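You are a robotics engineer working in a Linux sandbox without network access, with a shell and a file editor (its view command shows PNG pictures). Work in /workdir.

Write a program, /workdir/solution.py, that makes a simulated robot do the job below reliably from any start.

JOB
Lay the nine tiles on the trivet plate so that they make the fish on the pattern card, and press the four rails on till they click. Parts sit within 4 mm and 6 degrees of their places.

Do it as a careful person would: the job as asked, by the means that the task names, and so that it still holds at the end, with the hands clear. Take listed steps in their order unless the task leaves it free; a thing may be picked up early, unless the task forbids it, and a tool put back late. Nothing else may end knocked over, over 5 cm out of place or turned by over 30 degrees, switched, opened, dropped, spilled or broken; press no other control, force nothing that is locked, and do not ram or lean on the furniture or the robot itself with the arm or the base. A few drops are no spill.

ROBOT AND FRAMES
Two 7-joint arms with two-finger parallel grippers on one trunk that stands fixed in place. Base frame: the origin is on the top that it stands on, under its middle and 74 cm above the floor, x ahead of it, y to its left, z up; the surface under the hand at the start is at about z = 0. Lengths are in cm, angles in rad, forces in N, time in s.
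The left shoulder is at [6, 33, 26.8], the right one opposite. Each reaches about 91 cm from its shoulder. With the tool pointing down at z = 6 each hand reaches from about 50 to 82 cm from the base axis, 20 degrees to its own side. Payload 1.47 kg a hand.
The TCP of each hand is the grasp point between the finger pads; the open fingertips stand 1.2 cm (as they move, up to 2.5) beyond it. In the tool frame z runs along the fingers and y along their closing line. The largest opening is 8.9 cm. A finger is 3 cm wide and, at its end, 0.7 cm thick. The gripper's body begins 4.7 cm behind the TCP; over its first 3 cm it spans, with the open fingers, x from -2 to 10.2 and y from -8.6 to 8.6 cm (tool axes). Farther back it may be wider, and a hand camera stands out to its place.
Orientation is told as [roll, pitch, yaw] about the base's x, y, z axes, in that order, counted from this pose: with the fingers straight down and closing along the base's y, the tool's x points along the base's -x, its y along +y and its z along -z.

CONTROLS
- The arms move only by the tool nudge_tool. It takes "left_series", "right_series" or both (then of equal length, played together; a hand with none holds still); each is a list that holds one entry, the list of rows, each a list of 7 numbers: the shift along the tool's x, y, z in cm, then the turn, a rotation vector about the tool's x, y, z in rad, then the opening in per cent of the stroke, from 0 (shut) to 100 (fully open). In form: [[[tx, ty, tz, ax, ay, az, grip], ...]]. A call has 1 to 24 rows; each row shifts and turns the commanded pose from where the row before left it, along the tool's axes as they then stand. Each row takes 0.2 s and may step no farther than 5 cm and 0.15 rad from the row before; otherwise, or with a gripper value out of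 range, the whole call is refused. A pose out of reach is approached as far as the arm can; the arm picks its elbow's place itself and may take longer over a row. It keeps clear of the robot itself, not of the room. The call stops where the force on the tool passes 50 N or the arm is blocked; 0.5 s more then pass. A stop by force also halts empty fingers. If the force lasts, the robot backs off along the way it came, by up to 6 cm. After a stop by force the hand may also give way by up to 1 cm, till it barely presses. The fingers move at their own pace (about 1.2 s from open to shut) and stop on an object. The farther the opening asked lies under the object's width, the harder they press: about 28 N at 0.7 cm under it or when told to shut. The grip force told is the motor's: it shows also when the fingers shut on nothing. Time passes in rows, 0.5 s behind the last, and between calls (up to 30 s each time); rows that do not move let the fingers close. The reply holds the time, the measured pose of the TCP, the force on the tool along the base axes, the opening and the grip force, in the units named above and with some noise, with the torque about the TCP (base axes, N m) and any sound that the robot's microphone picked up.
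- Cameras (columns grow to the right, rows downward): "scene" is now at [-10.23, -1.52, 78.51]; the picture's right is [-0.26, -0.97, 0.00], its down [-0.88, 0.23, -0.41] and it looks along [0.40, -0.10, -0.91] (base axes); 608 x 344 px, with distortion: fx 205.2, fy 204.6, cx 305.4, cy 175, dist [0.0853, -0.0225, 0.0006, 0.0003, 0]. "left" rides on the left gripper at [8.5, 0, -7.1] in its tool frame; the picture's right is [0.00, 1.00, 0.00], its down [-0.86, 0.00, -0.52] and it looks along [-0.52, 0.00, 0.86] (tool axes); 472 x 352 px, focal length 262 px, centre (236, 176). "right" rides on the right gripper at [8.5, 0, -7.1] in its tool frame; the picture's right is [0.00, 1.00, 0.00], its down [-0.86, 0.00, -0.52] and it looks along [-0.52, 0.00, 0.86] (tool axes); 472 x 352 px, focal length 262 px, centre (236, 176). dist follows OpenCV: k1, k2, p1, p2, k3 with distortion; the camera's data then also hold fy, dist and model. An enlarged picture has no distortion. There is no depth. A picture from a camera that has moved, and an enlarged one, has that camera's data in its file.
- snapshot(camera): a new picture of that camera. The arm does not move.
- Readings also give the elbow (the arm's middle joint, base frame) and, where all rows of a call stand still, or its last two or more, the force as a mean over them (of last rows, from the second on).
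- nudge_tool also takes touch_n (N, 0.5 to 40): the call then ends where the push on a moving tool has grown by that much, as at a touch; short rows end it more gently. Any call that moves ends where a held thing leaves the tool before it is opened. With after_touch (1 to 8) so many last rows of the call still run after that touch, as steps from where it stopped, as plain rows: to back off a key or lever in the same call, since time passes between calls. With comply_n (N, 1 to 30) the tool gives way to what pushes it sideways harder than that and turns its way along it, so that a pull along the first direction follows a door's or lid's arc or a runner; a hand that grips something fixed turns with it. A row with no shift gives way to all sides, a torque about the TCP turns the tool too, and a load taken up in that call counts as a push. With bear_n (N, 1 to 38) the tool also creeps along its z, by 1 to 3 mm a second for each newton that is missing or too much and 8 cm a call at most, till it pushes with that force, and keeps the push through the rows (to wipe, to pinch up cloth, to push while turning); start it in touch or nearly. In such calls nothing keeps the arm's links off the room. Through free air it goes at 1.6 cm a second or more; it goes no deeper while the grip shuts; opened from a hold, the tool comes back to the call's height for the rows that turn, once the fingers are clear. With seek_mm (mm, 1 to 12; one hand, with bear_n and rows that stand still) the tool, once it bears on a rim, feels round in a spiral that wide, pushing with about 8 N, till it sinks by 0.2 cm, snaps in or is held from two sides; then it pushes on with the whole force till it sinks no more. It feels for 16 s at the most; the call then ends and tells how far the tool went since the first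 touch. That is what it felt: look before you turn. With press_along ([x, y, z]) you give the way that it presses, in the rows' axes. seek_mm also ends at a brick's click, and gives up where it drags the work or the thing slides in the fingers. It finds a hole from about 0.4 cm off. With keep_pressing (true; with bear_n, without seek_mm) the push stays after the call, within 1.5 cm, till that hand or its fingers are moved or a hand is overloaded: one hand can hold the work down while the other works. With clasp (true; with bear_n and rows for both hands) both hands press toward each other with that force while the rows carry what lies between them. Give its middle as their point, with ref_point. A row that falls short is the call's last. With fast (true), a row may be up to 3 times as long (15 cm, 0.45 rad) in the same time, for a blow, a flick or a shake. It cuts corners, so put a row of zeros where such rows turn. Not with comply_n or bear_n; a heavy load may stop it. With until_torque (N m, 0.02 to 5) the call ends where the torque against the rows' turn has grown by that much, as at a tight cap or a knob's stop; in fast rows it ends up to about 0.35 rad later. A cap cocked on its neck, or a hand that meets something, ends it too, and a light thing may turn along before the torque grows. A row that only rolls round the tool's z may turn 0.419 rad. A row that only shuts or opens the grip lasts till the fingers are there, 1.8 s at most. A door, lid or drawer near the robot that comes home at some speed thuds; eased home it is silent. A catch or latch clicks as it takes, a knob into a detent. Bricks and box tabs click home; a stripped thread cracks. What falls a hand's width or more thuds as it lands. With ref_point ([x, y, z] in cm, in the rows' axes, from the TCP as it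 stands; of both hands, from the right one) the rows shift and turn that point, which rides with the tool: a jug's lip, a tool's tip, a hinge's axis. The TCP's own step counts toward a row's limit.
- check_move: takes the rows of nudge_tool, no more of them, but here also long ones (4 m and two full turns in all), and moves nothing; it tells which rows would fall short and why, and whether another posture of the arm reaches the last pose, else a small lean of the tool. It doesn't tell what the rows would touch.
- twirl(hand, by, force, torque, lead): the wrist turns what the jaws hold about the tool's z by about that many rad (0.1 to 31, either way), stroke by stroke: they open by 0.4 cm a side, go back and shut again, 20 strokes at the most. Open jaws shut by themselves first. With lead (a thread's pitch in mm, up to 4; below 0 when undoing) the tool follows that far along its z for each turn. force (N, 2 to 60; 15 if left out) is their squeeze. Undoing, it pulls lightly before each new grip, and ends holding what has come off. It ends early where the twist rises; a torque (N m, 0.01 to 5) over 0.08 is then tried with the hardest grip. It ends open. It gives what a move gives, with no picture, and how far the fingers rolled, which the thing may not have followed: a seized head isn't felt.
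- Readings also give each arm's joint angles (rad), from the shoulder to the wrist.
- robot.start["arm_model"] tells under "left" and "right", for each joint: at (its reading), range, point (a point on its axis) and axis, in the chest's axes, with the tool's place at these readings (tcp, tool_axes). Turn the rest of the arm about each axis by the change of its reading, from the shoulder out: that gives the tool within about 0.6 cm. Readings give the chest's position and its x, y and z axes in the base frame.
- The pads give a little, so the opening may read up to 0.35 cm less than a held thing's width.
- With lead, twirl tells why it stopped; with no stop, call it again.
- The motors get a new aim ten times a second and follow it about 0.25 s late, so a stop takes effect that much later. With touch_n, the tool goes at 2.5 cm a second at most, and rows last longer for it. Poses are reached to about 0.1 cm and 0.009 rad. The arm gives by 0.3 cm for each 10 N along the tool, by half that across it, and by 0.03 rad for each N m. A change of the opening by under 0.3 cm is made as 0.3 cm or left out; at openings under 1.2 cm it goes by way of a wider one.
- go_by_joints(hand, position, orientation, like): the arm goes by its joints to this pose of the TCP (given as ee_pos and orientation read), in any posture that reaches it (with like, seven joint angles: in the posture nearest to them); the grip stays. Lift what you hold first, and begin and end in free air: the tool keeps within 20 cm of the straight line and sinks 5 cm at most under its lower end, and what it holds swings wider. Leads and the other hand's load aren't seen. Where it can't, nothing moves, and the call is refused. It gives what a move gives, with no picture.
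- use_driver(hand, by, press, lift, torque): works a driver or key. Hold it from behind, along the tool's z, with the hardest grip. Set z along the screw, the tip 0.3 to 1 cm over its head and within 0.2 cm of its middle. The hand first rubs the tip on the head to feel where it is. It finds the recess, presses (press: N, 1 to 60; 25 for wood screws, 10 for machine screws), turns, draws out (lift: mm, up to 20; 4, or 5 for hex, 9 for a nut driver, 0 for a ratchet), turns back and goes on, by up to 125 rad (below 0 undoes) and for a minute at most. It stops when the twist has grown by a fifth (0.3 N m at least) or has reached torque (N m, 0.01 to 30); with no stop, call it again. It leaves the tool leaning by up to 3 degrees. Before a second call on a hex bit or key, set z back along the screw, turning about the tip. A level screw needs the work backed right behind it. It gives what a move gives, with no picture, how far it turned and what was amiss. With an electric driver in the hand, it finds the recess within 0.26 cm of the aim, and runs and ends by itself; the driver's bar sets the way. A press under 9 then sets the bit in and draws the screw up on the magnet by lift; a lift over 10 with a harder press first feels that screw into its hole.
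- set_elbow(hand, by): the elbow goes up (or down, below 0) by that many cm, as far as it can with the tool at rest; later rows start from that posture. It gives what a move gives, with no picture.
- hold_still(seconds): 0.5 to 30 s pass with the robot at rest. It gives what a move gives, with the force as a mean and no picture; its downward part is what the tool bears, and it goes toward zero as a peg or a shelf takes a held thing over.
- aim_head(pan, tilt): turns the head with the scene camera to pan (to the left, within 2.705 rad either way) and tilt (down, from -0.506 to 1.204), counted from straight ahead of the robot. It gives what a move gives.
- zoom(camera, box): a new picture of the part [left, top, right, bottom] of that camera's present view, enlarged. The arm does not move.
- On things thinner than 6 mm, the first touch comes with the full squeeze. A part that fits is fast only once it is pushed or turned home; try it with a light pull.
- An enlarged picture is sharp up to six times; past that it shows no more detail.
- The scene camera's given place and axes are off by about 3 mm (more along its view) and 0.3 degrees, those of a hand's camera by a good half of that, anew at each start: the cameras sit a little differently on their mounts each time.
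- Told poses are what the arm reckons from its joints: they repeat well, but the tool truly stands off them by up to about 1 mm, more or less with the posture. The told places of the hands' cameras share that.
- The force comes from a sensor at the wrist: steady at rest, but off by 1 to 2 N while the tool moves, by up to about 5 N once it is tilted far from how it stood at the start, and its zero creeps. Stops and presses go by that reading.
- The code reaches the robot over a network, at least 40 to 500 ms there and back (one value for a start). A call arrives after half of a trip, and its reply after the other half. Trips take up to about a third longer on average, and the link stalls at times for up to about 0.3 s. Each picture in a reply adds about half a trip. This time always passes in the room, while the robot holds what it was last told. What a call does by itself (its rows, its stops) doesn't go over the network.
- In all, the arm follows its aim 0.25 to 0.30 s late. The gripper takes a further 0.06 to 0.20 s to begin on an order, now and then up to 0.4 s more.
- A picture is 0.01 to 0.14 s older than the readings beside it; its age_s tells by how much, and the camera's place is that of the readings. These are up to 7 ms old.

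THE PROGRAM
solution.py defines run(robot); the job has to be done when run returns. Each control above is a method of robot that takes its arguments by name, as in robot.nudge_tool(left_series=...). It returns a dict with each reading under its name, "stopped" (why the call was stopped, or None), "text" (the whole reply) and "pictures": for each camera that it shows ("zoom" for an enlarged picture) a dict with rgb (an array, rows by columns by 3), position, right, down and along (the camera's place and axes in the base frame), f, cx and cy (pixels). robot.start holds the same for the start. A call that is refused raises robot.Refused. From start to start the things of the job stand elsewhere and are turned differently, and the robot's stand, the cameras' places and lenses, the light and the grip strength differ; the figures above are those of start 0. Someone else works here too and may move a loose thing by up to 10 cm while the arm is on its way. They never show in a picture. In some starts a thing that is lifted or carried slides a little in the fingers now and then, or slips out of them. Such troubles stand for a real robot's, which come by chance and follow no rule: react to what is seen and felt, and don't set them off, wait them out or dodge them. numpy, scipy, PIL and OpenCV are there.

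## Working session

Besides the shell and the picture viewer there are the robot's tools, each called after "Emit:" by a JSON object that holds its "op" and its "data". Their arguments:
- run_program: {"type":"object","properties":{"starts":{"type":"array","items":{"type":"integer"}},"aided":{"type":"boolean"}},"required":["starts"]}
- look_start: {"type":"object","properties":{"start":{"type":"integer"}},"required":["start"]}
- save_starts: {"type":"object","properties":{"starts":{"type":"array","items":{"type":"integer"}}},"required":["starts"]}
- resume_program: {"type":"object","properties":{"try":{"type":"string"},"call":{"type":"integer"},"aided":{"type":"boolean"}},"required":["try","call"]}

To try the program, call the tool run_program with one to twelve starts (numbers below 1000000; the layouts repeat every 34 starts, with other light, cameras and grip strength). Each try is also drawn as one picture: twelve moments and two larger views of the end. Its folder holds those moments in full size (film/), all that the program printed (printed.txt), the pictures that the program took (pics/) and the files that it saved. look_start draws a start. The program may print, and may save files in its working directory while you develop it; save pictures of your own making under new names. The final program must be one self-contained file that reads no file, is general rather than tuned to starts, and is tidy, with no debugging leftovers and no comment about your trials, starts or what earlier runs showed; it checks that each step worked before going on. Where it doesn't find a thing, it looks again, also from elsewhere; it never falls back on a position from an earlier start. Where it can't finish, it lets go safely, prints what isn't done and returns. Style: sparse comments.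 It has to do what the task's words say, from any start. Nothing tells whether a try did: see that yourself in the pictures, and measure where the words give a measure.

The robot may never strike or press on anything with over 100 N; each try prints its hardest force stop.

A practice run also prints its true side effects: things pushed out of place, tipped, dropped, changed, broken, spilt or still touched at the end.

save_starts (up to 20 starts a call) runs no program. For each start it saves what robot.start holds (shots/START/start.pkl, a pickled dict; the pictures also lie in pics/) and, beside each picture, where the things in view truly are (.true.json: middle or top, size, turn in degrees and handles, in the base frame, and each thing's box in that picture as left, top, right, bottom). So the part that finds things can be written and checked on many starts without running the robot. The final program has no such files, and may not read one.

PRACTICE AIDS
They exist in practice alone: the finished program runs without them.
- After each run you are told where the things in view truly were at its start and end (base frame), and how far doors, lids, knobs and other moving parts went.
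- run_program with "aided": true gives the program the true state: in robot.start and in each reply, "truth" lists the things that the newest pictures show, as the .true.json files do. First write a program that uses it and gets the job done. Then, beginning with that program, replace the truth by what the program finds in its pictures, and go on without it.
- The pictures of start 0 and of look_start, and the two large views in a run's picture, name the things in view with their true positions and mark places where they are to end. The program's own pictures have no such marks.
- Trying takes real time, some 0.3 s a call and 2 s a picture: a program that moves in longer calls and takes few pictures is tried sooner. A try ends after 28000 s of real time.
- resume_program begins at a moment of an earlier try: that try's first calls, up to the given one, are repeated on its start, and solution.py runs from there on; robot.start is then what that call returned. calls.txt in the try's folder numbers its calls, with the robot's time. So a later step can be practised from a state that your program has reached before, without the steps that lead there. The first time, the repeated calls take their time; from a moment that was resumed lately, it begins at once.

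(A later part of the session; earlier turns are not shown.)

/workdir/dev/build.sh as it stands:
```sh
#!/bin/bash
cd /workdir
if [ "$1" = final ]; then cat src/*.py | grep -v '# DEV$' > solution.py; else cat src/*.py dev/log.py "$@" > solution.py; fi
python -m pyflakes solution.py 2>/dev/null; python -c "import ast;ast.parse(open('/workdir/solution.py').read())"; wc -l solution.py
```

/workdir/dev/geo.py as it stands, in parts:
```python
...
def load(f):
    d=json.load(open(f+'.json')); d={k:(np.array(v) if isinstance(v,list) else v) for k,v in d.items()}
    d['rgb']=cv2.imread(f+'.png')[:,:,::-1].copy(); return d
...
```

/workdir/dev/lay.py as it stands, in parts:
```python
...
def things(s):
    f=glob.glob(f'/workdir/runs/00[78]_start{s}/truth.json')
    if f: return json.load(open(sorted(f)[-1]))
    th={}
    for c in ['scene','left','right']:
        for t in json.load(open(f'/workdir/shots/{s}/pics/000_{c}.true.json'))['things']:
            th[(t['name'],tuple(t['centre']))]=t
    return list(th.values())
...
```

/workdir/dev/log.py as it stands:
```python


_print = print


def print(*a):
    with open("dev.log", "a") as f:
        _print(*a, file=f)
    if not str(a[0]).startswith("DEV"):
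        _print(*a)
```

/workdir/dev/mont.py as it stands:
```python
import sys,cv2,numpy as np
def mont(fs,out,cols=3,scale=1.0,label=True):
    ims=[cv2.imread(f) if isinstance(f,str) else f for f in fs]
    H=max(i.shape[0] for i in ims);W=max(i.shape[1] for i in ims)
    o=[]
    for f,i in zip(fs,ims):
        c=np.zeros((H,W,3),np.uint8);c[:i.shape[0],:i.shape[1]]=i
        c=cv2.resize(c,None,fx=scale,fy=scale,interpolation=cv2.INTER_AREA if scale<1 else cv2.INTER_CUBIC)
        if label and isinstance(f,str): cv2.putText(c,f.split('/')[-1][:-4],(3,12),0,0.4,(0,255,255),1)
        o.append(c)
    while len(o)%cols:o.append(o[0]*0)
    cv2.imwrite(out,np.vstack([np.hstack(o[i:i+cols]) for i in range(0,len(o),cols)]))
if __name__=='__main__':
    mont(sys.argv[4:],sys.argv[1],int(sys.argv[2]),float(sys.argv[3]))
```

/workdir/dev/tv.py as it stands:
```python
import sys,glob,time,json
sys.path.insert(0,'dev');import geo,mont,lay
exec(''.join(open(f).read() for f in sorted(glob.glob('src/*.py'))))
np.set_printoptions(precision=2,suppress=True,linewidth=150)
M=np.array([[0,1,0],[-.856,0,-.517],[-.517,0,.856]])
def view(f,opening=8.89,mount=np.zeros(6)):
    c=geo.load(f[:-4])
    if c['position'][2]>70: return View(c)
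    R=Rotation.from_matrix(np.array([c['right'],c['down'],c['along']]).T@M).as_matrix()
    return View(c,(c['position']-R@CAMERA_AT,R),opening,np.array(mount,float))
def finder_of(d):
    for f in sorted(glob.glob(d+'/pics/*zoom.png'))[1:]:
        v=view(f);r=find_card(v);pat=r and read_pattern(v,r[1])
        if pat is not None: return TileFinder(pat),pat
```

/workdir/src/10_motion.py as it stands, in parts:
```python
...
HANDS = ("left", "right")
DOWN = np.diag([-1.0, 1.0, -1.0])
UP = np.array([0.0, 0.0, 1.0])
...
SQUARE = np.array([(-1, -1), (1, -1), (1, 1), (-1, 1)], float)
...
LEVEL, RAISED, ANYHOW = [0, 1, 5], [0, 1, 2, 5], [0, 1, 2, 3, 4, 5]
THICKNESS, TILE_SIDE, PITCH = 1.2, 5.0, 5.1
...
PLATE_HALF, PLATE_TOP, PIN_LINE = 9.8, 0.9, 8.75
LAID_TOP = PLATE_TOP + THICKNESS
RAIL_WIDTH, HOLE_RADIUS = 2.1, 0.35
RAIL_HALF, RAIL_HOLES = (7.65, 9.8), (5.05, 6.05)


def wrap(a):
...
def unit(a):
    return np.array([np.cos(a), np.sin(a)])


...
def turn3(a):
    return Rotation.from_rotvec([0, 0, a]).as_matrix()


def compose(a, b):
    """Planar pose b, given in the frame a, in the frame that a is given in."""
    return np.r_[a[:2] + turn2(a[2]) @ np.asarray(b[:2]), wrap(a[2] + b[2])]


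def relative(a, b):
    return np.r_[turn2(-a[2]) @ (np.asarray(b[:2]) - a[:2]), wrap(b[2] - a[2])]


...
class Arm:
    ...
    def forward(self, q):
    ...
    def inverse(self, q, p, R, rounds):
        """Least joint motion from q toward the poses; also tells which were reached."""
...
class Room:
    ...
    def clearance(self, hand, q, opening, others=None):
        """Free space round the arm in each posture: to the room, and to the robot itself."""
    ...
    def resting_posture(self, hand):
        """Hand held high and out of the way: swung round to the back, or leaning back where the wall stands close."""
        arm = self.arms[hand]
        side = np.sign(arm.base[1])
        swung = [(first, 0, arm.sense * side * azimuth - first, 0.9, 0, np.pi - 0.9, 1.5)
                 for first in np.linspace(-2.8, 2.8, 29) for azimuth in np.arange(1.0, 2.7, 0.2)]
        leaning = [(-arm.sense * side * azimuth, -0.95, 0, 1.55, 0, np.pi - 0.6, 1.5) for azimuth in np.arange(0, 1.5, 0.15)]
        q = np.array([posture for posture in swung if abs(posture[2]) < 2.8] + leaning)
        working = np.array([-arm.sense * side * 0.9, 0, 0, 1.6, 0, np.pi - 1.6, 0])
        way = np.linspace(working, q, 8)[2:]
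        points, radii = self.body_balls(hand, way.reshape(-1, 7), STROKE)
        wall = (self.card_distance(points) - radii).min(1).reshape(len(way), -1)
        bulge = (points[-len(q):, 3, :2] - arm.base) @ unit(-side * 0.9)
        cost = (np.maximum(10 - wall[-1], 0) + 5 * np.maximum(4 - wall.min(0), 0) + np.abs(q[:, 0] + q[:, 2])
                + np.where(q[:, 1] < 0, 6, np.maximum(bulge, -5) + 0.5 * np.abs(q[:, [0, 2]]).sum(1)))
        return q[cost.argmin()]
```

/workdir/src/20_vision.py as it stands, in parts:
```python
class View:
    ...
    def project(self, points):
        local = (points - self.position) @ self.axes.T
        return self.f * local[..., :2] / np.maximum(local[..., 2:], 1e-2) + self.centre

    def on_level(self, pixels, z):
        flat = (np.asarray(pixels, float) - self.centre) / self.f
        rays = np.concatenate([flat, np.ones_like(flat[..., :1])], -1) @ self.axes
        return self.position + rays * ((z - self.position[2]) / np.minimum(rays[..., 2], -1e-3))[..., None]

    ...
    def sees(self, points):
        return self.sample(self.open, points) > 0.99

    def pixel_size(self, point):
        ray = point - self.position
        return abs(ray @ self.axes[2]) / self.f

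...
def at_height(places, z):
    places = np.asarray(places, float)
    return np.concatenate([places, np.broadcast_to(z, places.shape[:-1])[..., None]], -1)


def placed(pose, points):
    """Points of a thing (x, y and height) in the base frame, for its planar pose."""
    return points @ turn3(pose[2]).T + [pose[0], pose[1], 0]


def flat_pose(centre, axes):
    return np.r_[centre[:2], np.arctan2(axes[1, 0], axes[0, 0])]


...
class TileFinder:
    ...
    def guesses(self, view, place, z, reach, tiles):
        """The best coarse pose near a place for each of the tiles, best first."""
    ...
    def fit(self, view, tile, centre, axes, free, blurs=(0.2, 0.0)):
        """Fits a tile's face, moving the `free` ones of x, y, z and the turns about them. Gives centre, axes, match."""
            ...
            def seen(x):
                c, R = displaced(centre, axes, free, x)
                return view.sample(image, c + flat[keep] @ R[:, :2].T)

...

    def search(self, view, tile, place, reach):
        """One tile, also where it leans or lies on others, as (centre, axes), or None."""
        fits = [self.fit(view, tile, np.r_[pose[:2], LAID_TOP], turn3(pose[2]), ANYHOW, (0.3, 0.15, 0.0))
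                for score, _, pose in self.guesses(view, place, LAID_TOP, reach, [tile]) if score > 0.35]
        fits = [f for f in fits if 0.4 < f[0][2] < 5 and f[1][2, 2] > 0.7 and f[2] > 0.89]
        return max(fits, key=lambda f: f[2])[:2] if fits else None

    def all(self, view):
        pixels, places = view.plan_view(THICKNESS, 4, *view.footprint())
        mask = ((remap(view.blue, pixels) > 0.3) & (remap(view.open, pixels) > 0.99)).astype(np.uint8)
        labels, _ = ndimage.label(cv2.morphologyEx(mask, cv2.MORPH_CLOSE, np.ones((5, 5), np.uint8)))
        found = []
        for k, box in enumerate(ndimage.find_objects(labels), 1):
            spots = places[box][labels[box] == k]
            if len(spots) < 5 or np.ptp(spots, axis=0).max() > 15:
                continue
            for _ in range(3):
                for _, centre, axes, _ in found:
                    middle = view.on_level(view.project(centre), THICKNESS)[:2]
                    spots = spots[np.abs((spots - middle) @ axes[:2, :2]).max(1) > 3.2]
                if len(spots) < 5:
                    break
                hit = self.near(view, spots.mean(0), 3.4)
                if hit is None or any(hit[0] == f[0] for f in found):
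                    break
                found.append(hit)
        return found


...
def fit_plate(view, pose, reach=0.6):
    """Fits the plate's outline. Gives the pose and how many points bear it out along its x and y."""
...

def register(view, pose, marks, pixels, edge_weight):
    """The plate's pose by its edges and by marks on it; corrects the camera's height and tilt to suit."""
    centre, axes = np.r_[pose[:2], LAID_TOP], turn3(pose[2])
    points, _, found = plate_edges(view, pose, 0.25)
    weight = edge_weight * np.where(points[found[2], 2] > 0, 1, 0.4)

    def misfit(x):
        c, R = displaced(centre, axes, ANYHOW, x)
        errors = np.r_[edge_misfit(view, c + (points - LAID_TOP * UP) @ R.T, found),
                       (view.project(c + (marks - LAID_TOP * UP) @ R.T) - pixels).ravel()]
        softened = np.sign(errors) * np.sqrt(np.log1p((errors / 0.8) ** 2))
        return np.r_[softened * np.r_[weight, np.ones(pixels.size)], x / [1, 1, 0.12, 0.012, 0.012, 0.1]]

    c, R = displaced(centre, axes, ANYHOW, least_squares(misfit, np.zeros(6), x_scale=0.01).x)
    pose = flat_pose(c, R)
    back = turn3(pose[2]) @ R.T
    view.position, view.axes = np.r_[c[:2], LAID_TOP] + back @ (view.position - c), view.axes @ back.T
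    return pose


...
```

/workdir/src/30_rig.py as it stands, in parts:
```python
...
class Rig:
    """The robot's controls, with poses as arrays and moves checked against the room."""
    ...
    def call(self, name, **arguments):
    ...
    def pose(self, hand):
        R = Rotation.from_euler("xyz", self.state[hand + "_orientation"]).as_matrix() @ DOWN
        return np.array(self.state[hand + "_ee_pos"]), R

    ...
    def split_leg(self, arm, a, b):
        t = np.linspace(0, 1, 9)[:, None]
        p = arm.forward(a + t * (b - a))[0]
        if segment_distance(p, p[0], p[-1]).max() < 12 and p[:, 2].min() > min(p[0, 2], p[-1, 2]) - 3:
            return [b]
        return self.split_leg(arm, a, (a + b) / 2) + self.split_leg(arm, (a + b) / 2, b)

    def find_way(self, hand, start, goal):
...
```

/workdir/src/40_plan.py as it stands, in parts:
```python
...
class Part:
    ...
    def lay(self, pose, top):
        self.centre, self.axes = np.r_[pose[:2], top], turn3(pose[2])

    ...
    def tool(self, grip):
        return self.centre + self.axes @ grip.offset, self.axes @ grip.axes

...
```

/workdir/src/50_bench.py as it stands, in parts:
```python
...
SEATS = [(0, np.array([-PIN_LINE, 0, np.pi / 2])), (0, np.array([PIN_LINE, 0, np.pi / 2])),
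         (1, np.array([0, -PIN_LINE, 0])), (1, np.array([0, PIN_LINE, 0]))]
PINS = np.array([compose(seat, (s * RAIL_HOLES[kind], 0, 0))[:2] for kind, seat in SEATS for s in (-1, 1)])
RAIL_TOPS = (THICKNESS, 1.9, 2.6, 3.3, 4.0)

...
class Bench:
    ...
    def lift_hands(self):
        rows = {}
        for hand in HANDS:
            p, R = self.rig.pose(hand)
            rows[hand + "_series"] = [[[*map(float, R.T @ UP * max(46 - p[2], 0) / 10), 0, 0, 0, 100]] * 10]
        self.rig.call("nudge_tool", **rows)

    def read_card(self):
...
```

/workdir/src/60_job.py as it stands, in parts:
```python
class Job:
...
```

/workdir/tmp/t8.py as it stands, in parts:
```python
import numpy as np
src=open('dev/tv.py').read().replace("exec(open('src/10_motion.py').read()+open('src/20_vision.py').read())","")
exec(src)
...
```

View /workdir/tmp/m.png

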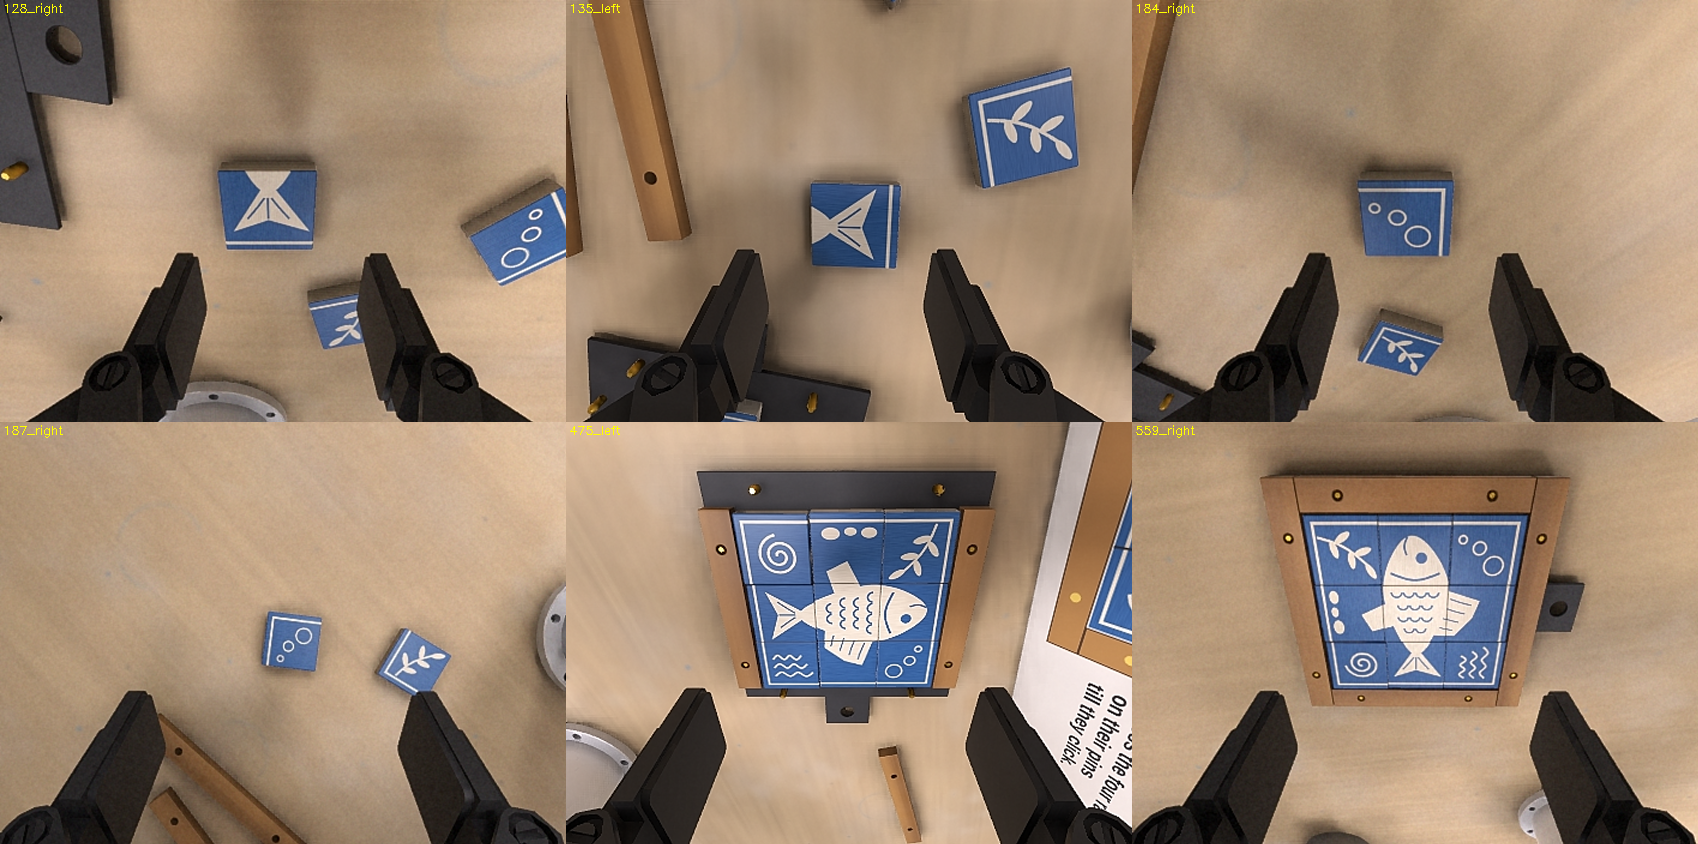

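```bash
cd /workdir && cat > tmp/t20.py <<'E'
exec(open('dev/tv.py').read())
d='runs/017_start5'
F,pat=finder_of(d)
mr=[0.1935,0.0206,0.056,0.0006,-0.001,-0.0002]; ml=[-0.118,0.0931,0.3189,-0.0017,-0.0036,-0.0004]
for f,tile,place,op,m in (('128_right',5,(29.9,-38.4),6.1,mr),('184_right',0,(28.3,-53.3),6.1,mr),('475_left',7,(39.9,-12.5),8.89,ml)):
    v=view(f'{d}/pics/{f}.png',op,m)
    for z in (1.2,2.1):
        t=time.time();g=F.guesses(v,np.array(place),z,11,[tile]);print(f,z,[(round(s,2),p.round(2)) for s,_,p in g],round(time.time()-t,2))
        p=g[0][2]
        for free in (LEVEL,RAISED,ANYHOW):
          for blurs in ((0.2,0.0),(0.3,0.15,0.0)):
            t=time.time();c,a,mt=F.fit(v,tile,np.r_[p[:2],z],turn3(p[2]),free,blurs);print('   ',free,blurs,c,np.degrees(a[2,:2]),round(mt,3),round(time.time()-t,2))
    print(F.search(v,tile,np.array(place),11))
E
python tmp/t20.py
```

```text
128_right 1.2 [(np.float32(0.94), array([ 29.7 , -37.6 ,  -3.14])), (np.float32(0.48), array([ 38.1, -27.6,   1.4])), (np.float32(0.45), array([ 38.9 , -48.4 ,   0.35])), (np.float32(0.44), array([ 32.1 , -38.  ,  -2.09]))] 0.11
    [0, 1, 5] (0.2, 0.0) [ 29.61 -37.65   1.2 ] [0. 0.] 0.994 0.02
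    [0, 1, 5] (0.3, 0.15, 0.0) [ 29.61 -37.65   1.2 ] [0. 0.] 0.994 0.02
    [0, 1, 2, 5] (0.2, 0.0) [ 29.61 -37.65   1.21] [0. 0.] 0.994 0.03
    [0, 1, 2, 5] (0.3, 0.15, 0.0) [ 29.61 -37.65   1.21] [0. 0.] 0.994 0.06
    [0, 1, 2, 3, 4, 5] (0.2, 0.0) [ 29.58 -37.65   1.14] [0.56 0.2 ] 0.994 0.07
    [0, 1, 2, 3, 4, 5] (0.3, 0.15, 0.0) [ 29.58 -37.65   1.14] [0.57 0.2 ] 0.994 0.08
128_right 2.1 [(np.float32(0.85), array([ 30.1 , -37.6 ,  -3.14])), (np.float32(0.47), array([ 38.1, -28.4,   1.4])), (np.float32(0.45), array([ 38.9 , -47.8 ,   0.35])), (np.float32(0.43), array([ 37.7 , -32.2 ,   1.92]))] 0.04
    [0, 1, 5] (0.2, 0.0) [ 30.18 -37.69   2.1 ] [0. 0.] 0.853 0.02
    [0, 1, 5] (0.3, 0.15, 0.0) [ 30.18 -37.69   2.1 ] [0. 0.] 0.852 0.03
    [0, 1, 2, 5] (0.2, 0.0) [ 29.62 -37.65   1.21] [0. 0.] 0.994 0.03
    [0, 1, 2, 5] (0.3, 0.15, 0.0) [ 29.62 -37.65   1.21] [0. 0.] 0.994 0.06
    [0, 1, 2, 3, 4, 5] (0.2, 0.0) [ 29.57 -37.65   1.14] [0.61 0.21] 0.994 0.07
    [0, 1, 2, 3, 4, 5] (0.3, 0.15, 0.0) [ 29.57 -37.65   1.14] [0.62 0.21] 0.994 0.1
(array([ 29.57, -37.65,   1.14]), array([[-1.  ,  0.03,  0.01],
       [-0.03, -1.  ,  0.  ],
       [ 0.01,  0.  ,  1.  ]]))
184_right 1.2 [(np.float32(0.79), array([ 28.1 , -52.5 ,   2.27])), (np.float32(0.56), array([ 20.7 , -44.1 ,   1.92])), (np.float32(0.53), array([ 22.3 , -43.9 ,  -2.79])), (np.float32(0.51), array([ 28.3 , -50.9 ,  -0.87]))] 0.03
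    [0, 1, 5] (0.2, 0.0) [ 28.1  -52.43   1.2 ] [0. 0.] 0.986 0.01
    [0, 1, 5] (0.3, 0.15, 0.0) [ 28.1  -52.43   1.2 ] [0. 0.] 0.986 0.02
    [0, 1, 2, 5] (0.2, 0.0) [ 28.11 -52.44   1.22] [0. 0.] 0.986 0.02
    [0, 1, 2, 5] (0.3, 0.15, 0.0) [ 28.11 -52.44   1.22] [0. 0.] 0.986 0.03
    [0, 1, 2, 3, 4, 5] (0.2, 0.0) [ 28.11 -52.44   1.22] [0.05 0.11] 0.986 0.04
    [0, 1, 2, 3, 4, 5] (0.3, 0.15, 0.0) [ 28.11 -52.44   1.22] [0.05 0.11] 0.986 0.06
184_right 2.1 [(np.float32(0.63), array([ 28.5 , -51.9 ,  -0.87])), (np.float32(0.6), array([ 21.5 , -44.9 ,   1.92])), (np.float32(0.56), array([ 29.5 , -53.1 ,  -2.44])), (np.float32(0.52), array([ 27.3, -52.9,   0.7]))] 0.04
    [0, 1, 5] (0.2, 0.0) [ 28.57 -51.95   2.1 ] [0. 0.] 0.255 0.03
    [0, 1, 5] (0.3, 0.15, 0.0) [ 28.58 -51.96   2.1 ] [0. 0.] 0.255 0.05
    [0, 1, 2, 5] (0.2, 0.0) [ 28.55 -51.94   2.05] [0. 0.] 0.259 0.06
    [0, 1, 2, 5] (0.3, 0.15, 0.0) [ 28.66 -52.11   2.24] [0. 0.] 0.23 0.1
    [0, 1, 2, 3, 4, 5] (0.2, 0.0) [ 28.48 -51.87   1.86] [-1.33  5.93] 0.255 0.09
    [0, 1, 2, 3, 4, 5] (0.3, 0.15, 0.0) [ 28.84 -52.36   2.07] [-39.38  16.68] 0.289 0.14
None
475_left 1.2 [(np.float32(0.95), array([ 39.9 , -12.7 ,   2.97])), (np.float32(0.69), array([ 38.3 , -13.1 ,  -2.44])), (np.float32(0.61), array([ 46.1, -19.1,   1.4])), (np.float32(0.58), array([ 35.7 , -22.1 ,  -0.87]))] 0.11
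    [0, 1, 5] (0.2, 0.0) [ 39.86 -12.69   1.2 ] [0. 0.] 0.96 0.02
    [0, 1, 5] (0.3, 0.15, 0.0) [ 39.86 -12.69   1.2 ] [0. 0.] 0.96 0.02
    [0, 1, 2, 5] (0.2, 0.0) [ 39.9  -12.49   2.03] [0. 0.] 0.981 0.04
    [0, 1, 2, 5] (0.3, 0.15, 0.0) [ 39.9  -12.49   2.03] [0. 0.] 0.981 0.05
    [0, 1, 2, 3, 4, 5] (0.2, 0.0) [ 39.89 -12.54   1.89] [-1.36  4.13] 0.983 0.05
    [0, 1, 2, 3, 4, 5] (0.3, 0.15, 0.0) [ 39.89 -12.54   1.89] [-1.35  4.13] 0.983 0.07
475_left 2.1 [(np.float32(0.95), array([ 39.9 , -12.5 ,   2.97])), (np.float32(0.72), array([ 38.7, -23.5,   0. ])), (np.float32(0.67), array([ 38.3 , -12.9 ,  -2.44])), (np.float32(0.64), array([ 40.3, -23.3,   0.7]))] 0.04
    [0, 1, 5] (0.2, 0.0) [ 39.9  -12.47   2.1 ] [0. 0.] 0.982 0.02
    [0, 1, 5] (0.3, 0.15, 0.0) [ 39.9  -12.47   2.1 ] [0. 0.] 0.982 0.03
    [0, 1, 2, 5] (0.2, 0.0) [ 39.9  -12.49   2.03] [0. 0.] 0.982 0.04
    [0, 1, 2, 5] (0.3, 0.15, 0.0) [ 39.9  -12.49   2.03] [0. 0.] 0.982 0.05
    [0, 1, 2, 3, 4, 5] (0.2, 0.0) [ 39.89 -12.54   1.88] [-1.31  4.1 ] 0.985 0.05
    [0, 1, 2, 3, 4, 5] (0.3, 0.15, 0.0) [ 39.89 -12.54   1.88] [-1.31  4.1 ] 0.985 0.06
(array([ 39.89, -12.54,   1.88]), array([[-0.99, -0.14, -0.01],
       [ 0.14, -0.99,  0.07],
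       [-0.02,  0.07,  1.  ]]))
```

```bash
cd /workdir && cat runs/017_start1/calls.txt; cat tmp/t16.py; ls runs/017_start1 runs/017_start1/film
```

```text
1 2.7 s nudge_tool
2 4.0 s aim_head
3 4.1 s snapshot
4 4.4 s zoom
5 8.5 s go_by_joints
6 13.5 s go_by_joints
exec(open('dev/tv.py').read())
import pickle
class Fake:
    Refused=KeyError
    def __init__(s,st): s.start=st
for s in range(34):
    st=pickle.load(open(f'shots/{s}/start.pkl','rb'))
    rig=Rig(Fake(st));room=rig.room
    th=lay.things(s);card=[t for t in th if t['name']=='pattern card'][0]
    room.card=lay.pose(card)
    for h in HANDS:
        p,R=rig.pose(h);q=room.joints[h][None]
        for k in range(1,11): q,_=room.arms[h].inverse(q,p+UP*max(46-p[2],0)*k/10,R,5)
        room.joints[h]=q[0]
    rest={h:room.resting_posture(h) for h in HANDS}
    o=''
    j0=dict(room.joints)
    for order in (HANDS,HANDS[::-1]):
        room.joints=dict(j0)
        for h in order:
            t=time.time()
            try: w=rig.find_way(h,room.joints[h],rest[h]);o+=f' {h}:{len(w)}'
            except Setback: o+=f' {h}:FAIL {[c.round(1) for c in room.clearance(h,np.array([room.joints[h],rest[h]]),8.89)]}'
            room.joints[h]=rest[h]
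        o+=' |'
    print(s,room.card,o,[r[:3] for r in rest.values()],[room.clearance(h,rest[h],8.89)[0].round() for h in HANDS])
runs/017_start1:
calls.txt
dev.log
film
film.png
pics
printed.txt
solution.py

runs/017_start1/film:
00_0s.png
01_0s.png
02_4s.png
03_4s.png
04_4s.png
05_4s.png
06_14s.png
07_14s.png
08_14s.png
09_14s.png
10_14s.png
11_14s.png
```

```bash
cd /workdir && cat > tmp/t21.py <<'E'
exec(open('dev/tv.py').read())
import pickle
class Fake:
    Refused=KeyError
    def __init__(s,st): s.start=st
for s in map(int,sys.argv[1:]):
    st=pickle.load(open(f'shots/{s}/start.pkl','rb'))
    rig=Rig(Fake(st));room=rig.room
    th=lay.things(s);card=[t for t in th if t['name']=='pattern card'][0]
    room.card=lay.pose(card);print('card',room.card)
    for h in HANDS:
        p,R=rig.pose(h);q=room.joints[h][None]
        for k in range(1,11): q,_=room.arms[h].inverse(q,p+UP*max(46-p[2],0)*k/10,R,5)
        room.joints[h]=q[0]
    rest={h:room.resting_posture(h) for h in HANDS}
    for h in HANDS:
        arm=room.arms[h]
        w=rig.find_way(h,room.joints[h],rest[h])
        print(h,w[0],arm.forward(w[0])[0])
        for a,b in zip(w,w[1:]):
            for q in rig.split_leg(arm,a,b): print('  ->',q,arm.forward(q)[0],np.degrees(np.arccos(-arm.forward(q)[1][0,2,2])).round(),[c.round(1) for c in room.clearance(h,q,8.89)])
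        room.joints[h]=rest[h]
E
python tmp/t21.py 1 0 6 8 9; python dev/mont.py tmp/m.png 2 1.0 runs/017_start1/film/02_4s.png runs/017_start1/film/11_14s.png
```

```text
card [60.4  -2.3  -2.39]
left [-0.92 -0.53  0.33  1.82  0.17  1.83  2.56] [[34.09 43.81 46.  ]]
  -> [ 1.6   0.   -2.6   0.9   0.    2.24  1.5 ] [[24.82 62.33 58.79]] 0.0 [array([13.6]), array([23.7])]
right [ 0.67  0.45  0.12  0.74 -0.06  1.95 -2.38] [[46.16  3.28 45.99]]
  -> [ 0.3  -0.95  0.    1.55  0.    2.54  1.5 ] [[  5.76 -33.06  56.07]] 0.0 [array([8.6]), array([14.4])]
card [60.    3.4  -0.79]
left [ 0.7   0.24  0.22  1.07 -0.05  1.84 -2.25] [[38.82 -5.29 46.  ]]
  -> [ 0.   -0.95  0.    1.55  0.    2.54  1.5 ] [[ 5.77 32.99 56.09]] 0.0 [array([12.8]), array([14.4])]
right [-0.99 -0.29  0.56  1.61  0.16  1.78  2.72] [[ 42.63 -43.13  46.  ]]
  -> [ 1.6   0.   -2.6   0.9   0.    2.24  1.5 ] [[ 24.83 -62.35  58.8 ]] 0.0 [array([13.6]), array([23.7])]
card [64.2   0.5  -0.77]
left [ 0.74  0.23  0.15  1.08 -0.03  1.84 -2.26] [[38.84 -5.07 46.  ]]
  -> [ 0.15 -0.95  0.    1.55  0.    2.54  1.5 ] [[ 5.78 33.03 56.07]] 0.0 [array([11.3]), array([14.4])]
right [-1.14 -0.21  0.65  1.54  0.13  1.77  2.67] [[ 43.77 -46.78  46.  ]]
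  -> [ 1.6   0.   -2.6   0.9   0.    2.24  1.5 ] [[ 24.83 -62.35  58.76]] 0.0 [array([13.6]), array([23.7])]
card [54.1  10.2  -0.82]
left [ 0.49  0.55  0.34  0.6  -0.2   2.01 -2.44] [[50.34  0.52 46.  ]]
  -> [ 0.   -0.95  0.    1.55  0.    2.54  1.5 ] [[ 5.76 32.99 56.09]] 0.0 [array([13.6]), array([14.4])]
right [-1.   -0.43  0.52  1.71  0.21  1.81  2.67] [[ 39.36 -41.2   46.  ]]
  -> [ 1.6   0.   -2.6   0.9   0.    2.24  1.5 ] [[ 24.82 -62.37  58.8 ]] 0.0 [array([13.6]), array([23.7])]
card [63.1  -2.5  -0.77]
left [ 0.81  0.75  0.02  0.25 -0.01  2.13 -2.32] [[44.59 -7.9  44.87]]
  -> [ 0.56 -0.1   0.01  0.9  -0.01  2.34 -0.41] [[30.72 17.5  61.18]] 0.0 [array([3.9]), array([19.5])]
  -> [ 0.3  -0.95  0.    1.55  0.    2.54  1.5 ] [[ 5.76 33.08 56.08]] 0.0 [array([7.7]), array([14.4])]
right [-1.07 -0.47  0.4   1.77  0.18  1.81  2.47] [[ 34.82 -47.38  46.  ]]
  -> [ 1.6   0.   -2.6   0.9   0.    2.24  1.5 ] [[ 24.81 -62.34  58.78]] 0.0 [array([13.6]), array([23.7])]
```

View /workdir/tmp/m.png

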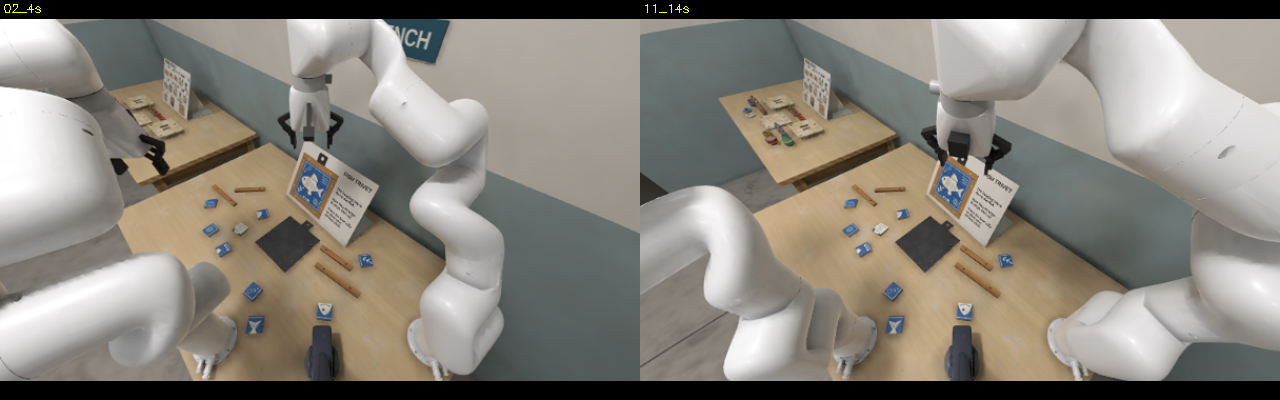

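```bash
cd /workdir && cat > dev/e9.py <<'E'


def run(robot):
    job = Job(robot)
    rig, bench = job.rig, job.bench
    bench.lift_hands()
    try:
        bench.read_card()
    except Setback as e:
        _print("first", e)
    _print({h: rig.room.joints[h].round(2).tolist() for h in HANDS}, {h: bench.planner.rest[h].round(2).tolist() for h in HANDS})
    hand = next(h for h in HANDS if bench.planner.rest[h][1] < 0)
    arm = rig.room.arms[hand]
    rest = bench.planner.rest[hand]
    work = np.array([-arm.sense * np.sign(arm.base[1]) * 0.9, 0, 0, 1.6, 0, np.pi - 1.6, 0])
    def go(q):
        p, R = (v[0] for v in arm.forward(q)[:2])
        try:
            rig.call("go_by_joints", hand=hand, position=p.tolist(), orientation=Rotation.from_matrix(R @ DOWN).as_euler("xyz").tolist(), like=q.tolist())
            return "ok", p.round(0).tolist(), (rig.room.joints[hand] - q).round(2).tolist()
        except Setback as e:
            return str(e)[-40:], p.round(0).tolist()
    for j2, j4 in ((-0.95, 1.55), (-0.8, 1.55), (-0.7, 1.5), (-0.6, 1.3), (-0.95, 1.9), (-0.8, 1.0)):
        q = np.array([rest[0], j2, 0, j4, 0, min(np.pi - j2 - j4, 2.9), 1.5])
        _print(go(work)[0], j2, j4, go(q))
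    _print(list(rig.reply.keys()))
    _print(rig.reply["text"][-400:])
E
dev/build.sh dev/e9.py
```

```text
1888 solution.py
```

Emit:
{"op": "run_program", "data": {"starts": [1,0]}}

```text
start 1: the program ran to its end; ended at 34 s after 18 calls; force stops 0; side effects: none; picture: runs/018_start1/film.png
truly, at the start (base frame, cm): trivet plate middle [42.3, 13.6, 1.0], turned -133.0 degrees; sgraffito tile middle [20.2, 24.9, 0.6], turned 56.0 degrees; sgraffito tile middle [55.8, 28.2, 0.6], turned -160.0 degrees; sgraffito tile middle [62.2, 54.4, 0.6], turned 97.0 degrees; sgraffito tile middle [13.6, -0.8, 0.6], turned -6.0 degrees; sgraffito tile middle [47.1, 36.4, 0.6], turned 147.0 degrees; sgraffito tile middle [9.8, 21.8, 0.6], turned 1.0 degrees; sgraffito tile middle [32.4, -17.2, 0.6], turned -172.0 degrees; sgraffito tile middle [37.2, 40.6, 0.6], turned 39.0 degrees; sgraffito tile middle [46.7, 49.0, 0.6], turned -40.0 degrees; long rail middle [68.2, 49.9, 0.6], turned -132.0 degrees; short rail middle [72.1, 37.9, 0.6], turned 4.0 degrees; long rail middle [24.9, -5.3, 0.6], turned 53.0 degrees; short rail middle [33.6, -5.4, 0.6], turned -39.0 degrees; pattern card middle [60.4, -2.3, 13.3], turned -137.0 degrees
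truly, at the end (base frame, cm): trivet plate middle [42.3, 13.6, 1.0], turned -133.0 degrees; sgraffito tile middle [20.2, 24.9, 0.6], turned 56.0 degrees; sgraffito tile middle [55.8, 28.2, 0.6], turned -160.0 degrees; sgraffito tile middle [62.2, 54.4, 0.6], turned 97.0 degrees; sgraffito tile middle [13.6, -0.8, 0.6], turned -6.0 degrees; sgraffito tile middle [47.1, 36.4, 0.6], turned 147.0 degrees; sgraffito tile middle [9.8, 21.8, 0.6], turned 1.0 degrees; sgraffito tile middle [32.4, -17.2, 0.6], turned -172.0 degrees; sgraffito tile middle [37.2, 40.6, 0.6], turned 39.0 degrees; sgraffito tile middle [46.7, 49.0, 0.6], turned -40.0 degrees; long rail middle [68.2, 49.9, 0.6], turned -132.0 degrees; short rail middle [72.1, 37.9, 0.6], turned 4.0 degrees; long rail middle [24.9, -5.3, 0.6], turned 53.0 degrees; short rail middle [33.6, -5.4, 0.6], turned -39.0 degrees; pattern card middle [60.4, -2.3, 13.3], turned -137.0 degrees
first go_by_joints refused: it found no way there; nothing moved
{'left': [-0.92, -0.53, 0.33, 1.82, 0.17, 1.83, 2.56], 'right': [0.64, -0.2, 0.36, 1.43, -0.14, 1.78, 1.2]} {'left': [1.6, 0.0, -2.6, 0.9, 0.0, 2.24, 1.5], 'right': [0.3, -0.95, 0.0, 1.55, 0.0, 2.54, 1.5]}
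ok -0.95 1.55 ('ed: it found no way there; nothing moved', [6.0, -33.0, 56.0])
ok -0.8 1.55 ('ok', [14.0, -31.0, 57.0], [-0.01, -0.0, 0.0, 0.0, 0.0, -0.0, 0.0])
ok -0.7 1.5 ('ok', [17.0, -29.0, 57.0], [0.04, -0.01, -0.01, 0.0, -0.0, -0.0, 0.02])
ok -0.6 1.3 ('ok', [17.0, -30.0, 60.0], [-0.03, -0.0, 0.0, 0.0, 0.0, -0.0, -0.01])
ok -0.95 1.9 ('ok', [16.0, -30.0, 50.0], [0.0, -0.0, -0.0, 0.0, 0.0, -0.0, 0.0])
ok -0.8 1.0 ('ed: it found no way there; nothing moved', [-3.0, -36.0, 62.0])
['stopped', 'text', 't', 'left_ee_pos', 'left_orientation', 'left_contact_force', 'left_torque', 'left_opening', 'left_gripper_force', 'left_joint angles', 'left_elbow', 'right_ee_pos', 'right_orientation', 'right_contact_force', 'right_torque', 'right_opening', 'right_gripper_force', 'right_joint angles', 'right_elbow', 'chest position', 'chest axes', 'head pan, tilt', 'pictures']
38.15]
right_orientation: [0.0, -0.007, -2.236]
right_contact_force: [0.2, 0.3, -0.4]
right_torque: [-0.04, 0.02, 0.0]
right_opening: 8.88
right_gripper_force: 0.1
right_joint angles: [0.798, 0.007, 0.105, 1.592, 0.0, 1.55, -0.005]
right_elbow: [9.39, -28.7, 56.11]
chest position: [-0.01, 0.01, 26.8]
chest axes: [[1.0, 0.0001, 0.0], [-0.0001, 1.0, 0.0], [0.0, 0.0, 1.0]]
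head pan, tilt: [0.0, 0.85]

start 0: the program ran to its end; ended at 43 s after 21 calls; force stops 0; side effects: none; picture: runs/018_start0/film.png
truly, at the start (base frame, cm): trivet plate middle [30.7, -26.0, 1.0], turned 136.0 degrees; sgraffito tile middle [50.3, -41.4, 0.6], turned 135.0 degrees; sgraffito tile middle [-6.6, -6.4, 0.6], turned 109.0 degrees; sgraffito tile middle [6.1, -9.2, 0.6], turned 139.0 degrees; sgraffito tile middle [59.5, -47.5, 0.6], turned 56.0 degrees; sgraffito tile middle [12.9, -19.7, 0.6], turned -97.0 degrees; sgraffito tile middle [49.1, -14.2, 0.6], turned 87.0 degrees; sgraffito tile middle [54.2, -33.3, 0.6], turned 93.0 degrees; sgraffito tile middle [23.0, -8.1, 0.6], turned -120.0 degrees; sgraffito tile middle [37.8, -2.9, 0.6], turned -107.0 degrees; long rail middle [14.5, 19.2, 0.6], turned 3.0 degrees; short rail middle [27.0, 7.9, 0.6], turned 102.0 degrees; long rail middle [63.7, -33.0, 0.6], turned -46.0 degrees; short rail middle [72.9, -22.8, 0.6], turned 140.0 degrees; pattern card middle [60.0, 3.4, 13.3], turned -45.0 degrees
truly, at the end (base frame, cm): trivet plate middle [30.7, -26.0, 1.0], turned 136.0 degrees; sgraffito tile middle [50.3, -41.4, 0.6], turned 135.0 degrees; sgraffito tile middle [6.1, -9.2, 0.6], turned 139.0 degrees; sgraffito tile middle [59.5, -47.5, 0.6], turned 56.0 degrees; sgraffito tile middle [12.9, -19.7, 0.6], turned -97.0 degrees; sgraffito tile middle [49.1, -14.2, 0.6], turned 87.0 degrees; sgraffito tile middle [54.2, -33.3, 0.6], turned 93.0 degrees; sgraffito tile middle [23.0, -8.1, 0.6], turned -120.0 degrees; sgraffito tile middle [37.8, -2.9, 0.6], turned -107.0 degrees; long rail middle [14.5, 19.2, 0.6], turned 3.0 degrees; short rail middle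 [27.0, 7.9, 0.6], turned 102.0 degrees; long rail middle [63.7, -33.0, 0.6], turned -46.0 degrees; short rail middle [72.9, -22.8, 0.6], turned 140.0 degrees; pattern card middle [60.0, 3.4, 13.3], turned -45.0 degrees
{'left': [0.01, -0.95, 0.0, 1.55, 0.0, 2.54, 1.51], 'right': [1.02, 0.0, -2.02, 0.9, 0.0, 2.24, 1.5]} {'left': [0.0, -0.95, 0.0, 1.55, 0.0, 2.54, 1.5], 'right': [1.6, 0.0, -2.6, 0.9, 0.0, 2.24, 1.5]}
ok -0.95 1.55 ('ed: it found no way there; nothing moved', [6.0, 33.0, 56.0])
ok -0.8 1.55 ('ok', [14.0, 33.0, 57.0], [-0.05, -0.0, 0.0, 0.0, 0.01, -0.0, -0.04])
ok -0.7 1.5 ('ok', [18.0, 33.0, 57.0], [-0.03, 0.0, 0.01, -0.0, 0.0, 0.0, -0.02])
ok -0.6 1.3 ('ok', [18.0, 33.0, 60.0], [-0.03, -0.0, 0.01, 0.0, 0.0, -0.0, -0.02])
ok -0.95 1.9 ('ok', [16.0, 33.0, 50.0], [0.02, 0.0, -0.0, -0.0, -0.0, 0.0, 0.02])
ok -0.8 1.0 ('ed: it found no way there; nothing moved', [-4.0, 33.0, 62.0])
['stopped', 'text', 't', 'left_ee_pos', 'left_orientation', 'left_contact_force', 'left_torque', 'left_opening', 'left_gripper_force', 'left_joint angles', 'left_elbow', 'right_ee_pos', 'right_orientation', 'right_contact_force', 'right_torque', 'right_opening', 'right_gripper_force', 'right_joint angles', 'right_elbow', 'chest position', 'chest axes', 'head pan, tilt', 'pictures']
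.79]
right_orientation: [0.0, 0.0, 0.639]
right_contact_force: [0.0, 0.1, 0.0]
right_torque: [-0.02, -0.01, 0.0]
right_opening: 8.89
right_gripper_force: 0.1
right_joint angles: [1.021, -0.002, -2.018, 0.899, -0.002, 2.241, 1.503]
right_elbow: [8.8, -37.39, 56.1]
chest position: [0.0, -0.01, 26.81]
chest axes: [[1.0, -0.0001, 0.0], [0.0001, 1.0, 0.0], [0.0, 0.0, 1.0]]
head pan, tilt: [0.108, 0.84]
```

```bash
cd /workdir && python - <<'E'
import re
def sub(f,a,b,n=1):
    s=open(f).read(); assert s.count(a)>=1,(f,a); open(f,'w').write(s.replace(a,b,n))
sub('src/10_motion.py','-0.95, 0, 1.55, 0, np.pi - 0.6, 1.5)','-0.8, 0, 1.6, 0, np.pi - 0.8, 1.5)')
sub('src/10_motion.py','''RAIL_HALF, RAIL_HOLES = (7.65, 9.8), (5.05, 6.05)
''','''RAIL_HALF, RAIL_HOLES = (7.65, 9.8), (5.05, 6.05)
PINS = np.vstack([SQUARE * (PIN_LINE, RAIL_HOLES[0]), SQUARE * (RAIL_HOLES[1], PIN_LINE)])
''')
sub('src/50_bench.py','''PINS = np.array([compose(seat, (s * RAIL_HOLES[kind], 0, 0))[:2] for kind, seat in SEATS for s in (-1, 1)])
''','')
s=open('src/20_vision.py').read()
a=s.index('    def search(self, view, tile, place, reach):'); b=s.index('    def all(self, view):')
s=s[:a]+'''    def search(self, view, tile, place, reach):
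        """One tile, also where it leans or lies on others, as (centre, axes), or None. A level fit wins a near tie."""
        starts = [(score, np.r_[pose[:2], top], turn3(pose[2])) for top in (THICKNESS, LAID_TOP, 3.1, 4.3)
                  for score, _, pose in self.guesses(view, place, top, reach, [tile]) if score > 0.35]
        best = None, None, 0.89
        for _, centre, axes in sorted(starts, key=lambda start: -start[0])[:8]:
            fit = self.fit(view, tile, centre, axes, ANYHOW, (0.3, 0.15, 0.0))
            if 0.4 < fit[0][2] < 5.5 and fit[1][2, 2] > 0.7 and fit[2] > best[2]:
                best = fit
            if best[2] > 0.93:
                break
        centre, axes, match = best
        if centre is None:
            return None
        fits = [self.fit(view, tile, view.on_level(view.project(centre), top), turn3(flat_pose(centre, axes)[2]), LEVEL)
                for top in (THICKNESS, LAID_TOP)]
        return max(fits + [(centre, axes, match - 0.012)], key=lambda fit: fit[2])[:2]

'''+s[b:]
a=s.index('def register(')
s=s[:a]+'''def find_pins(view, pose, reach):
    """The brass pins that stand free in a view: their middles on the plate, and the pixels where those are seen."""
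    ring = at_height(unit(np.linspace(0, 2 * np.pi, 12, endpoint=False)).T, 0)
    shape = np.vstack([radius * ring + z * UP for radius, z in ((0.3, PLATE_TOP), (0.3, 1.8), (0.17, LAID_TOP))])
    _, _, stats, middles = cv2.connectedComponentsWithStats(np.uint8(view.blue < -1.15))
    marks, pixels = np.zeros((0, 3)), np.zeros((0, 2))
    for pin in at_height(PINS, 0):
        body, mark = placed(pose, pin + shape), placed(pose, pin + 1.5 * UP)
        if view.sees(body).all():
            outline = cv2.moments(cv2.convexHull(np.float32(view.project(body))))
            offsets = middles - np.array([outline["m10"], outline["m01"]]) / outline["m00"]
            k = np.linalg.norm(offsets, axis=1).argmin()
            if np.linalg.norm(offsets[k]) * view.pixel_size(mark) < reach and 0.7 < stats[k, 4] / outline["m00"] < 1.45:
                marks, pixels = np.vstack([marks, pin + 1.5 * UP]), np.vstack([pixels, view.project(mark) + offsets[k]])
    return marks, pixels


'''+s[a:]
open('src/20_vision.py','w').write(s)
E
cat > tmp/t22.py <<'E'
exec(open('dev/tv.py').read())
import re
for d,plate in (('runs/017_start5',[39.15,-17.5,2.996]),('runs/017_start13',[37.885,-15.697,-1.618]),('runs/017_start2',[36.157,-20.378,1.59])):
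    mounts={m[0]:[float(x) for x in m[1].split()] for m in re.findall(r'DEV mount (\w+) \d \[(.*?)\]',open(d+'/dev.log').read())}
    n=0
    for f in sorted(glob.glob(d+'/pics/*_*t.png')):
        h=f.split('_')[-1][:-4]
        if h not in mounts or '/000' in f: continue
        v=view(f,5.0,mounts[h])
        if np.linalg.norm(v.tool[0][:2]-plate[:2])>10: continue
        if v.tool[0][2]>12: v=view(f,8.89,mounts[h])
        pose,sup=fit_plate(v,np.array(plate))
        m,px=find_pins(v,pose,0.7)
        err=np.array([relative(pose,np.r_[v.on_level(p,1.5)[:2],0])[:2]-k[:2] for k,p in zip(m,px)]).reshape(-1,2)*10
        print(f.split('/')[-1],round(v.tool[0][2]),sup,len(m),err.mean(0).round(1) if len(m) else '',err.std(0).round(1) if len(m) else '')
        n+=1
        if n>(24 if '5' in d[-1] else 8): break
E
python tmp/t22.py
```

```text
033_right.png 17 [114.  95.] 0  
035_right.png 17 [113. 102.] 0  
038_right.png 17 [120.  95.] 0  
041_right.png 17 [114. 103.] 0  
051_right.png 6 [26. 55.] 1 [-0.2  0.7] [0. 0.]
062_right.png 17 [120.  95.] 0  
074_right.png 6 [67.  0.] 0  
084_right.png 17 [115. 102.] 0  
090_left.png 17 [120.  95.] 0  
093_left.png 17 [116. 102.] 0  
095_left.png 17 [120.  95.] 0  
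098_left.png 17 [116. 102.] 0  
107_left.png 6 [25. 46.] 0  
121_left.png 17 [120.  96.] 0  
147_right.png 6 [ 8. 41.] 0  
156_right.png 17 [82. 95.] 0  
168_left.png 6 [57.  5.] 1 [-0.6  0.6] [0. 0.]
178_left.png 17 [115. 102.] 0  
196_right.png 6 [ 7. 42.] 1 [-0.4 -0.7] [0. 0.]
205_right.png 17 [85. 95.] 0  
214_right.png 6 [20. 13.] 0  
222_right.png 17 [102.  95.] 0  
257_right.png 17 [120.  95.] 0  
266_right.png 6 [39. 53.] 1 [ 0.5 -2. ] [0. 0.]
274_right.png 17 [115. 103.] 0  
021_left.png 17 [121.  95.] 0  
024_left.png 17 [110. 101.] 0  
026_left.png 17 [121.  95.] 0  
029_left.png 17 [112.  95.] 0  
039_left.png 6 [34. 28.] 1 [0.9 1.1] [0. 0.]
050_left.png 17 [112.  88.] 0  
062_left.png 6 [27.  0.] 1 [0.1 0.9] [0. 0.]
074_left.png 20 [114.  98.] 0  
085_left.png 6 [27.  2.] 1 [ 1.3 -0.4] [0. 0.]
034_right.png 17 [121.  95.] 0  
036_right.png 17 [112.  92.] 0  
039_right.png 17 [120.  94.] 0  
041_right.png 17 [110. 102.] 0  
054_right.png 6 [41.  8.] 1 [-2.1 -0.2] [0. 0.]
066_right.png 20 [108.  91.] 0  
078_right.png 6 [34.  8.] 1 [-1.8 -0.3] [0. 0.]
090_right.png 20 [108.  93.] 0  
101_right.png 6 [42.  8.] 0  
```

```bash
cd /workdir && cat > tmp/t23.py <<'E'
exec(open('dev/tv.py').read())
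import re
ims=[]
for d,f,op,plate in (('runs/017_start5','033_right',8.89,[39.15,-17.5,2.996]),('runs/017_start13','039_left',5,[37.885,-15.697,-1.618]),('runs/017_start13','062_left',5,[37.885,-15.697,-1.618]),('runs/017_start2','054_right',5,[36.157,-20.378,1.59])):
    mounts={m[0]:[float(x) for x in m[1].split()] for m in re.findall(r'DEV mount (\w+) \d \[(.*?)\]',open(d+'/dev.log').read())}
    v=view(f'{d}/pics/{f}.png',op,mounts[f[4:]])
    pose,sup=fit_plate(v,np.array(plate))
    ring = at_height(unit(np.linspace(0, 2 * np.pi, 12, endpoint=False)).T, 0)
    shape = np.vstack([radius * ring + z * UP for radius, z in ((0.3, PLATE_TOP), (0.3, 1.8), (0.17, LAID_TOP))])
    for pin in at_height(PINS,0):
        body=placed(pose,pin+shape)
        if not v.sees(body).all(): continue
        c=v.project(body).mean(0).round().astype(int)
        M=np.array([[5,0,100-5*c[0]],[0,5,100-5*c[1]]],float)
        a=cv2.warpAffine(np.uint8(np.clip(v.rgb[...,::-1]*1.5,0,255)),M,(200,200),flags=cv2.INTER_CUBIC)
        b=cv2.cvtColor(cv2.warpAffine(np.uint8(np.clip(-v.blue*120,0,255)),M,(200,200)),cv2.COLOR_GRAY2BGR)
        h=cv2.convexHull(np.int32((v.project(body)-c)*5+100))
        for i in (a,b): cv2.polylines(i,[h],True,(0,255,0),1)
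        ims.append(np.vstack([a,b]))
mont.mont(ims[:18],'tmp/m.png',9,0.85)
E
python tmp/t23.py
```

```text
Traceback (most recent call last):
  File "/workdir/tmp/t23.py", line 6, in <module>
    v=view(f'{d}/pics/{f}.png',op,mounts[f[4:]])
  File "<string>", line 9, in view
ValueError: matmul: Input operand 1 has a mismatch in its core dimension 0, with gufunc signature (n?,k),(k,m?)->(n?,m?) (size 2 is different from 3)
```

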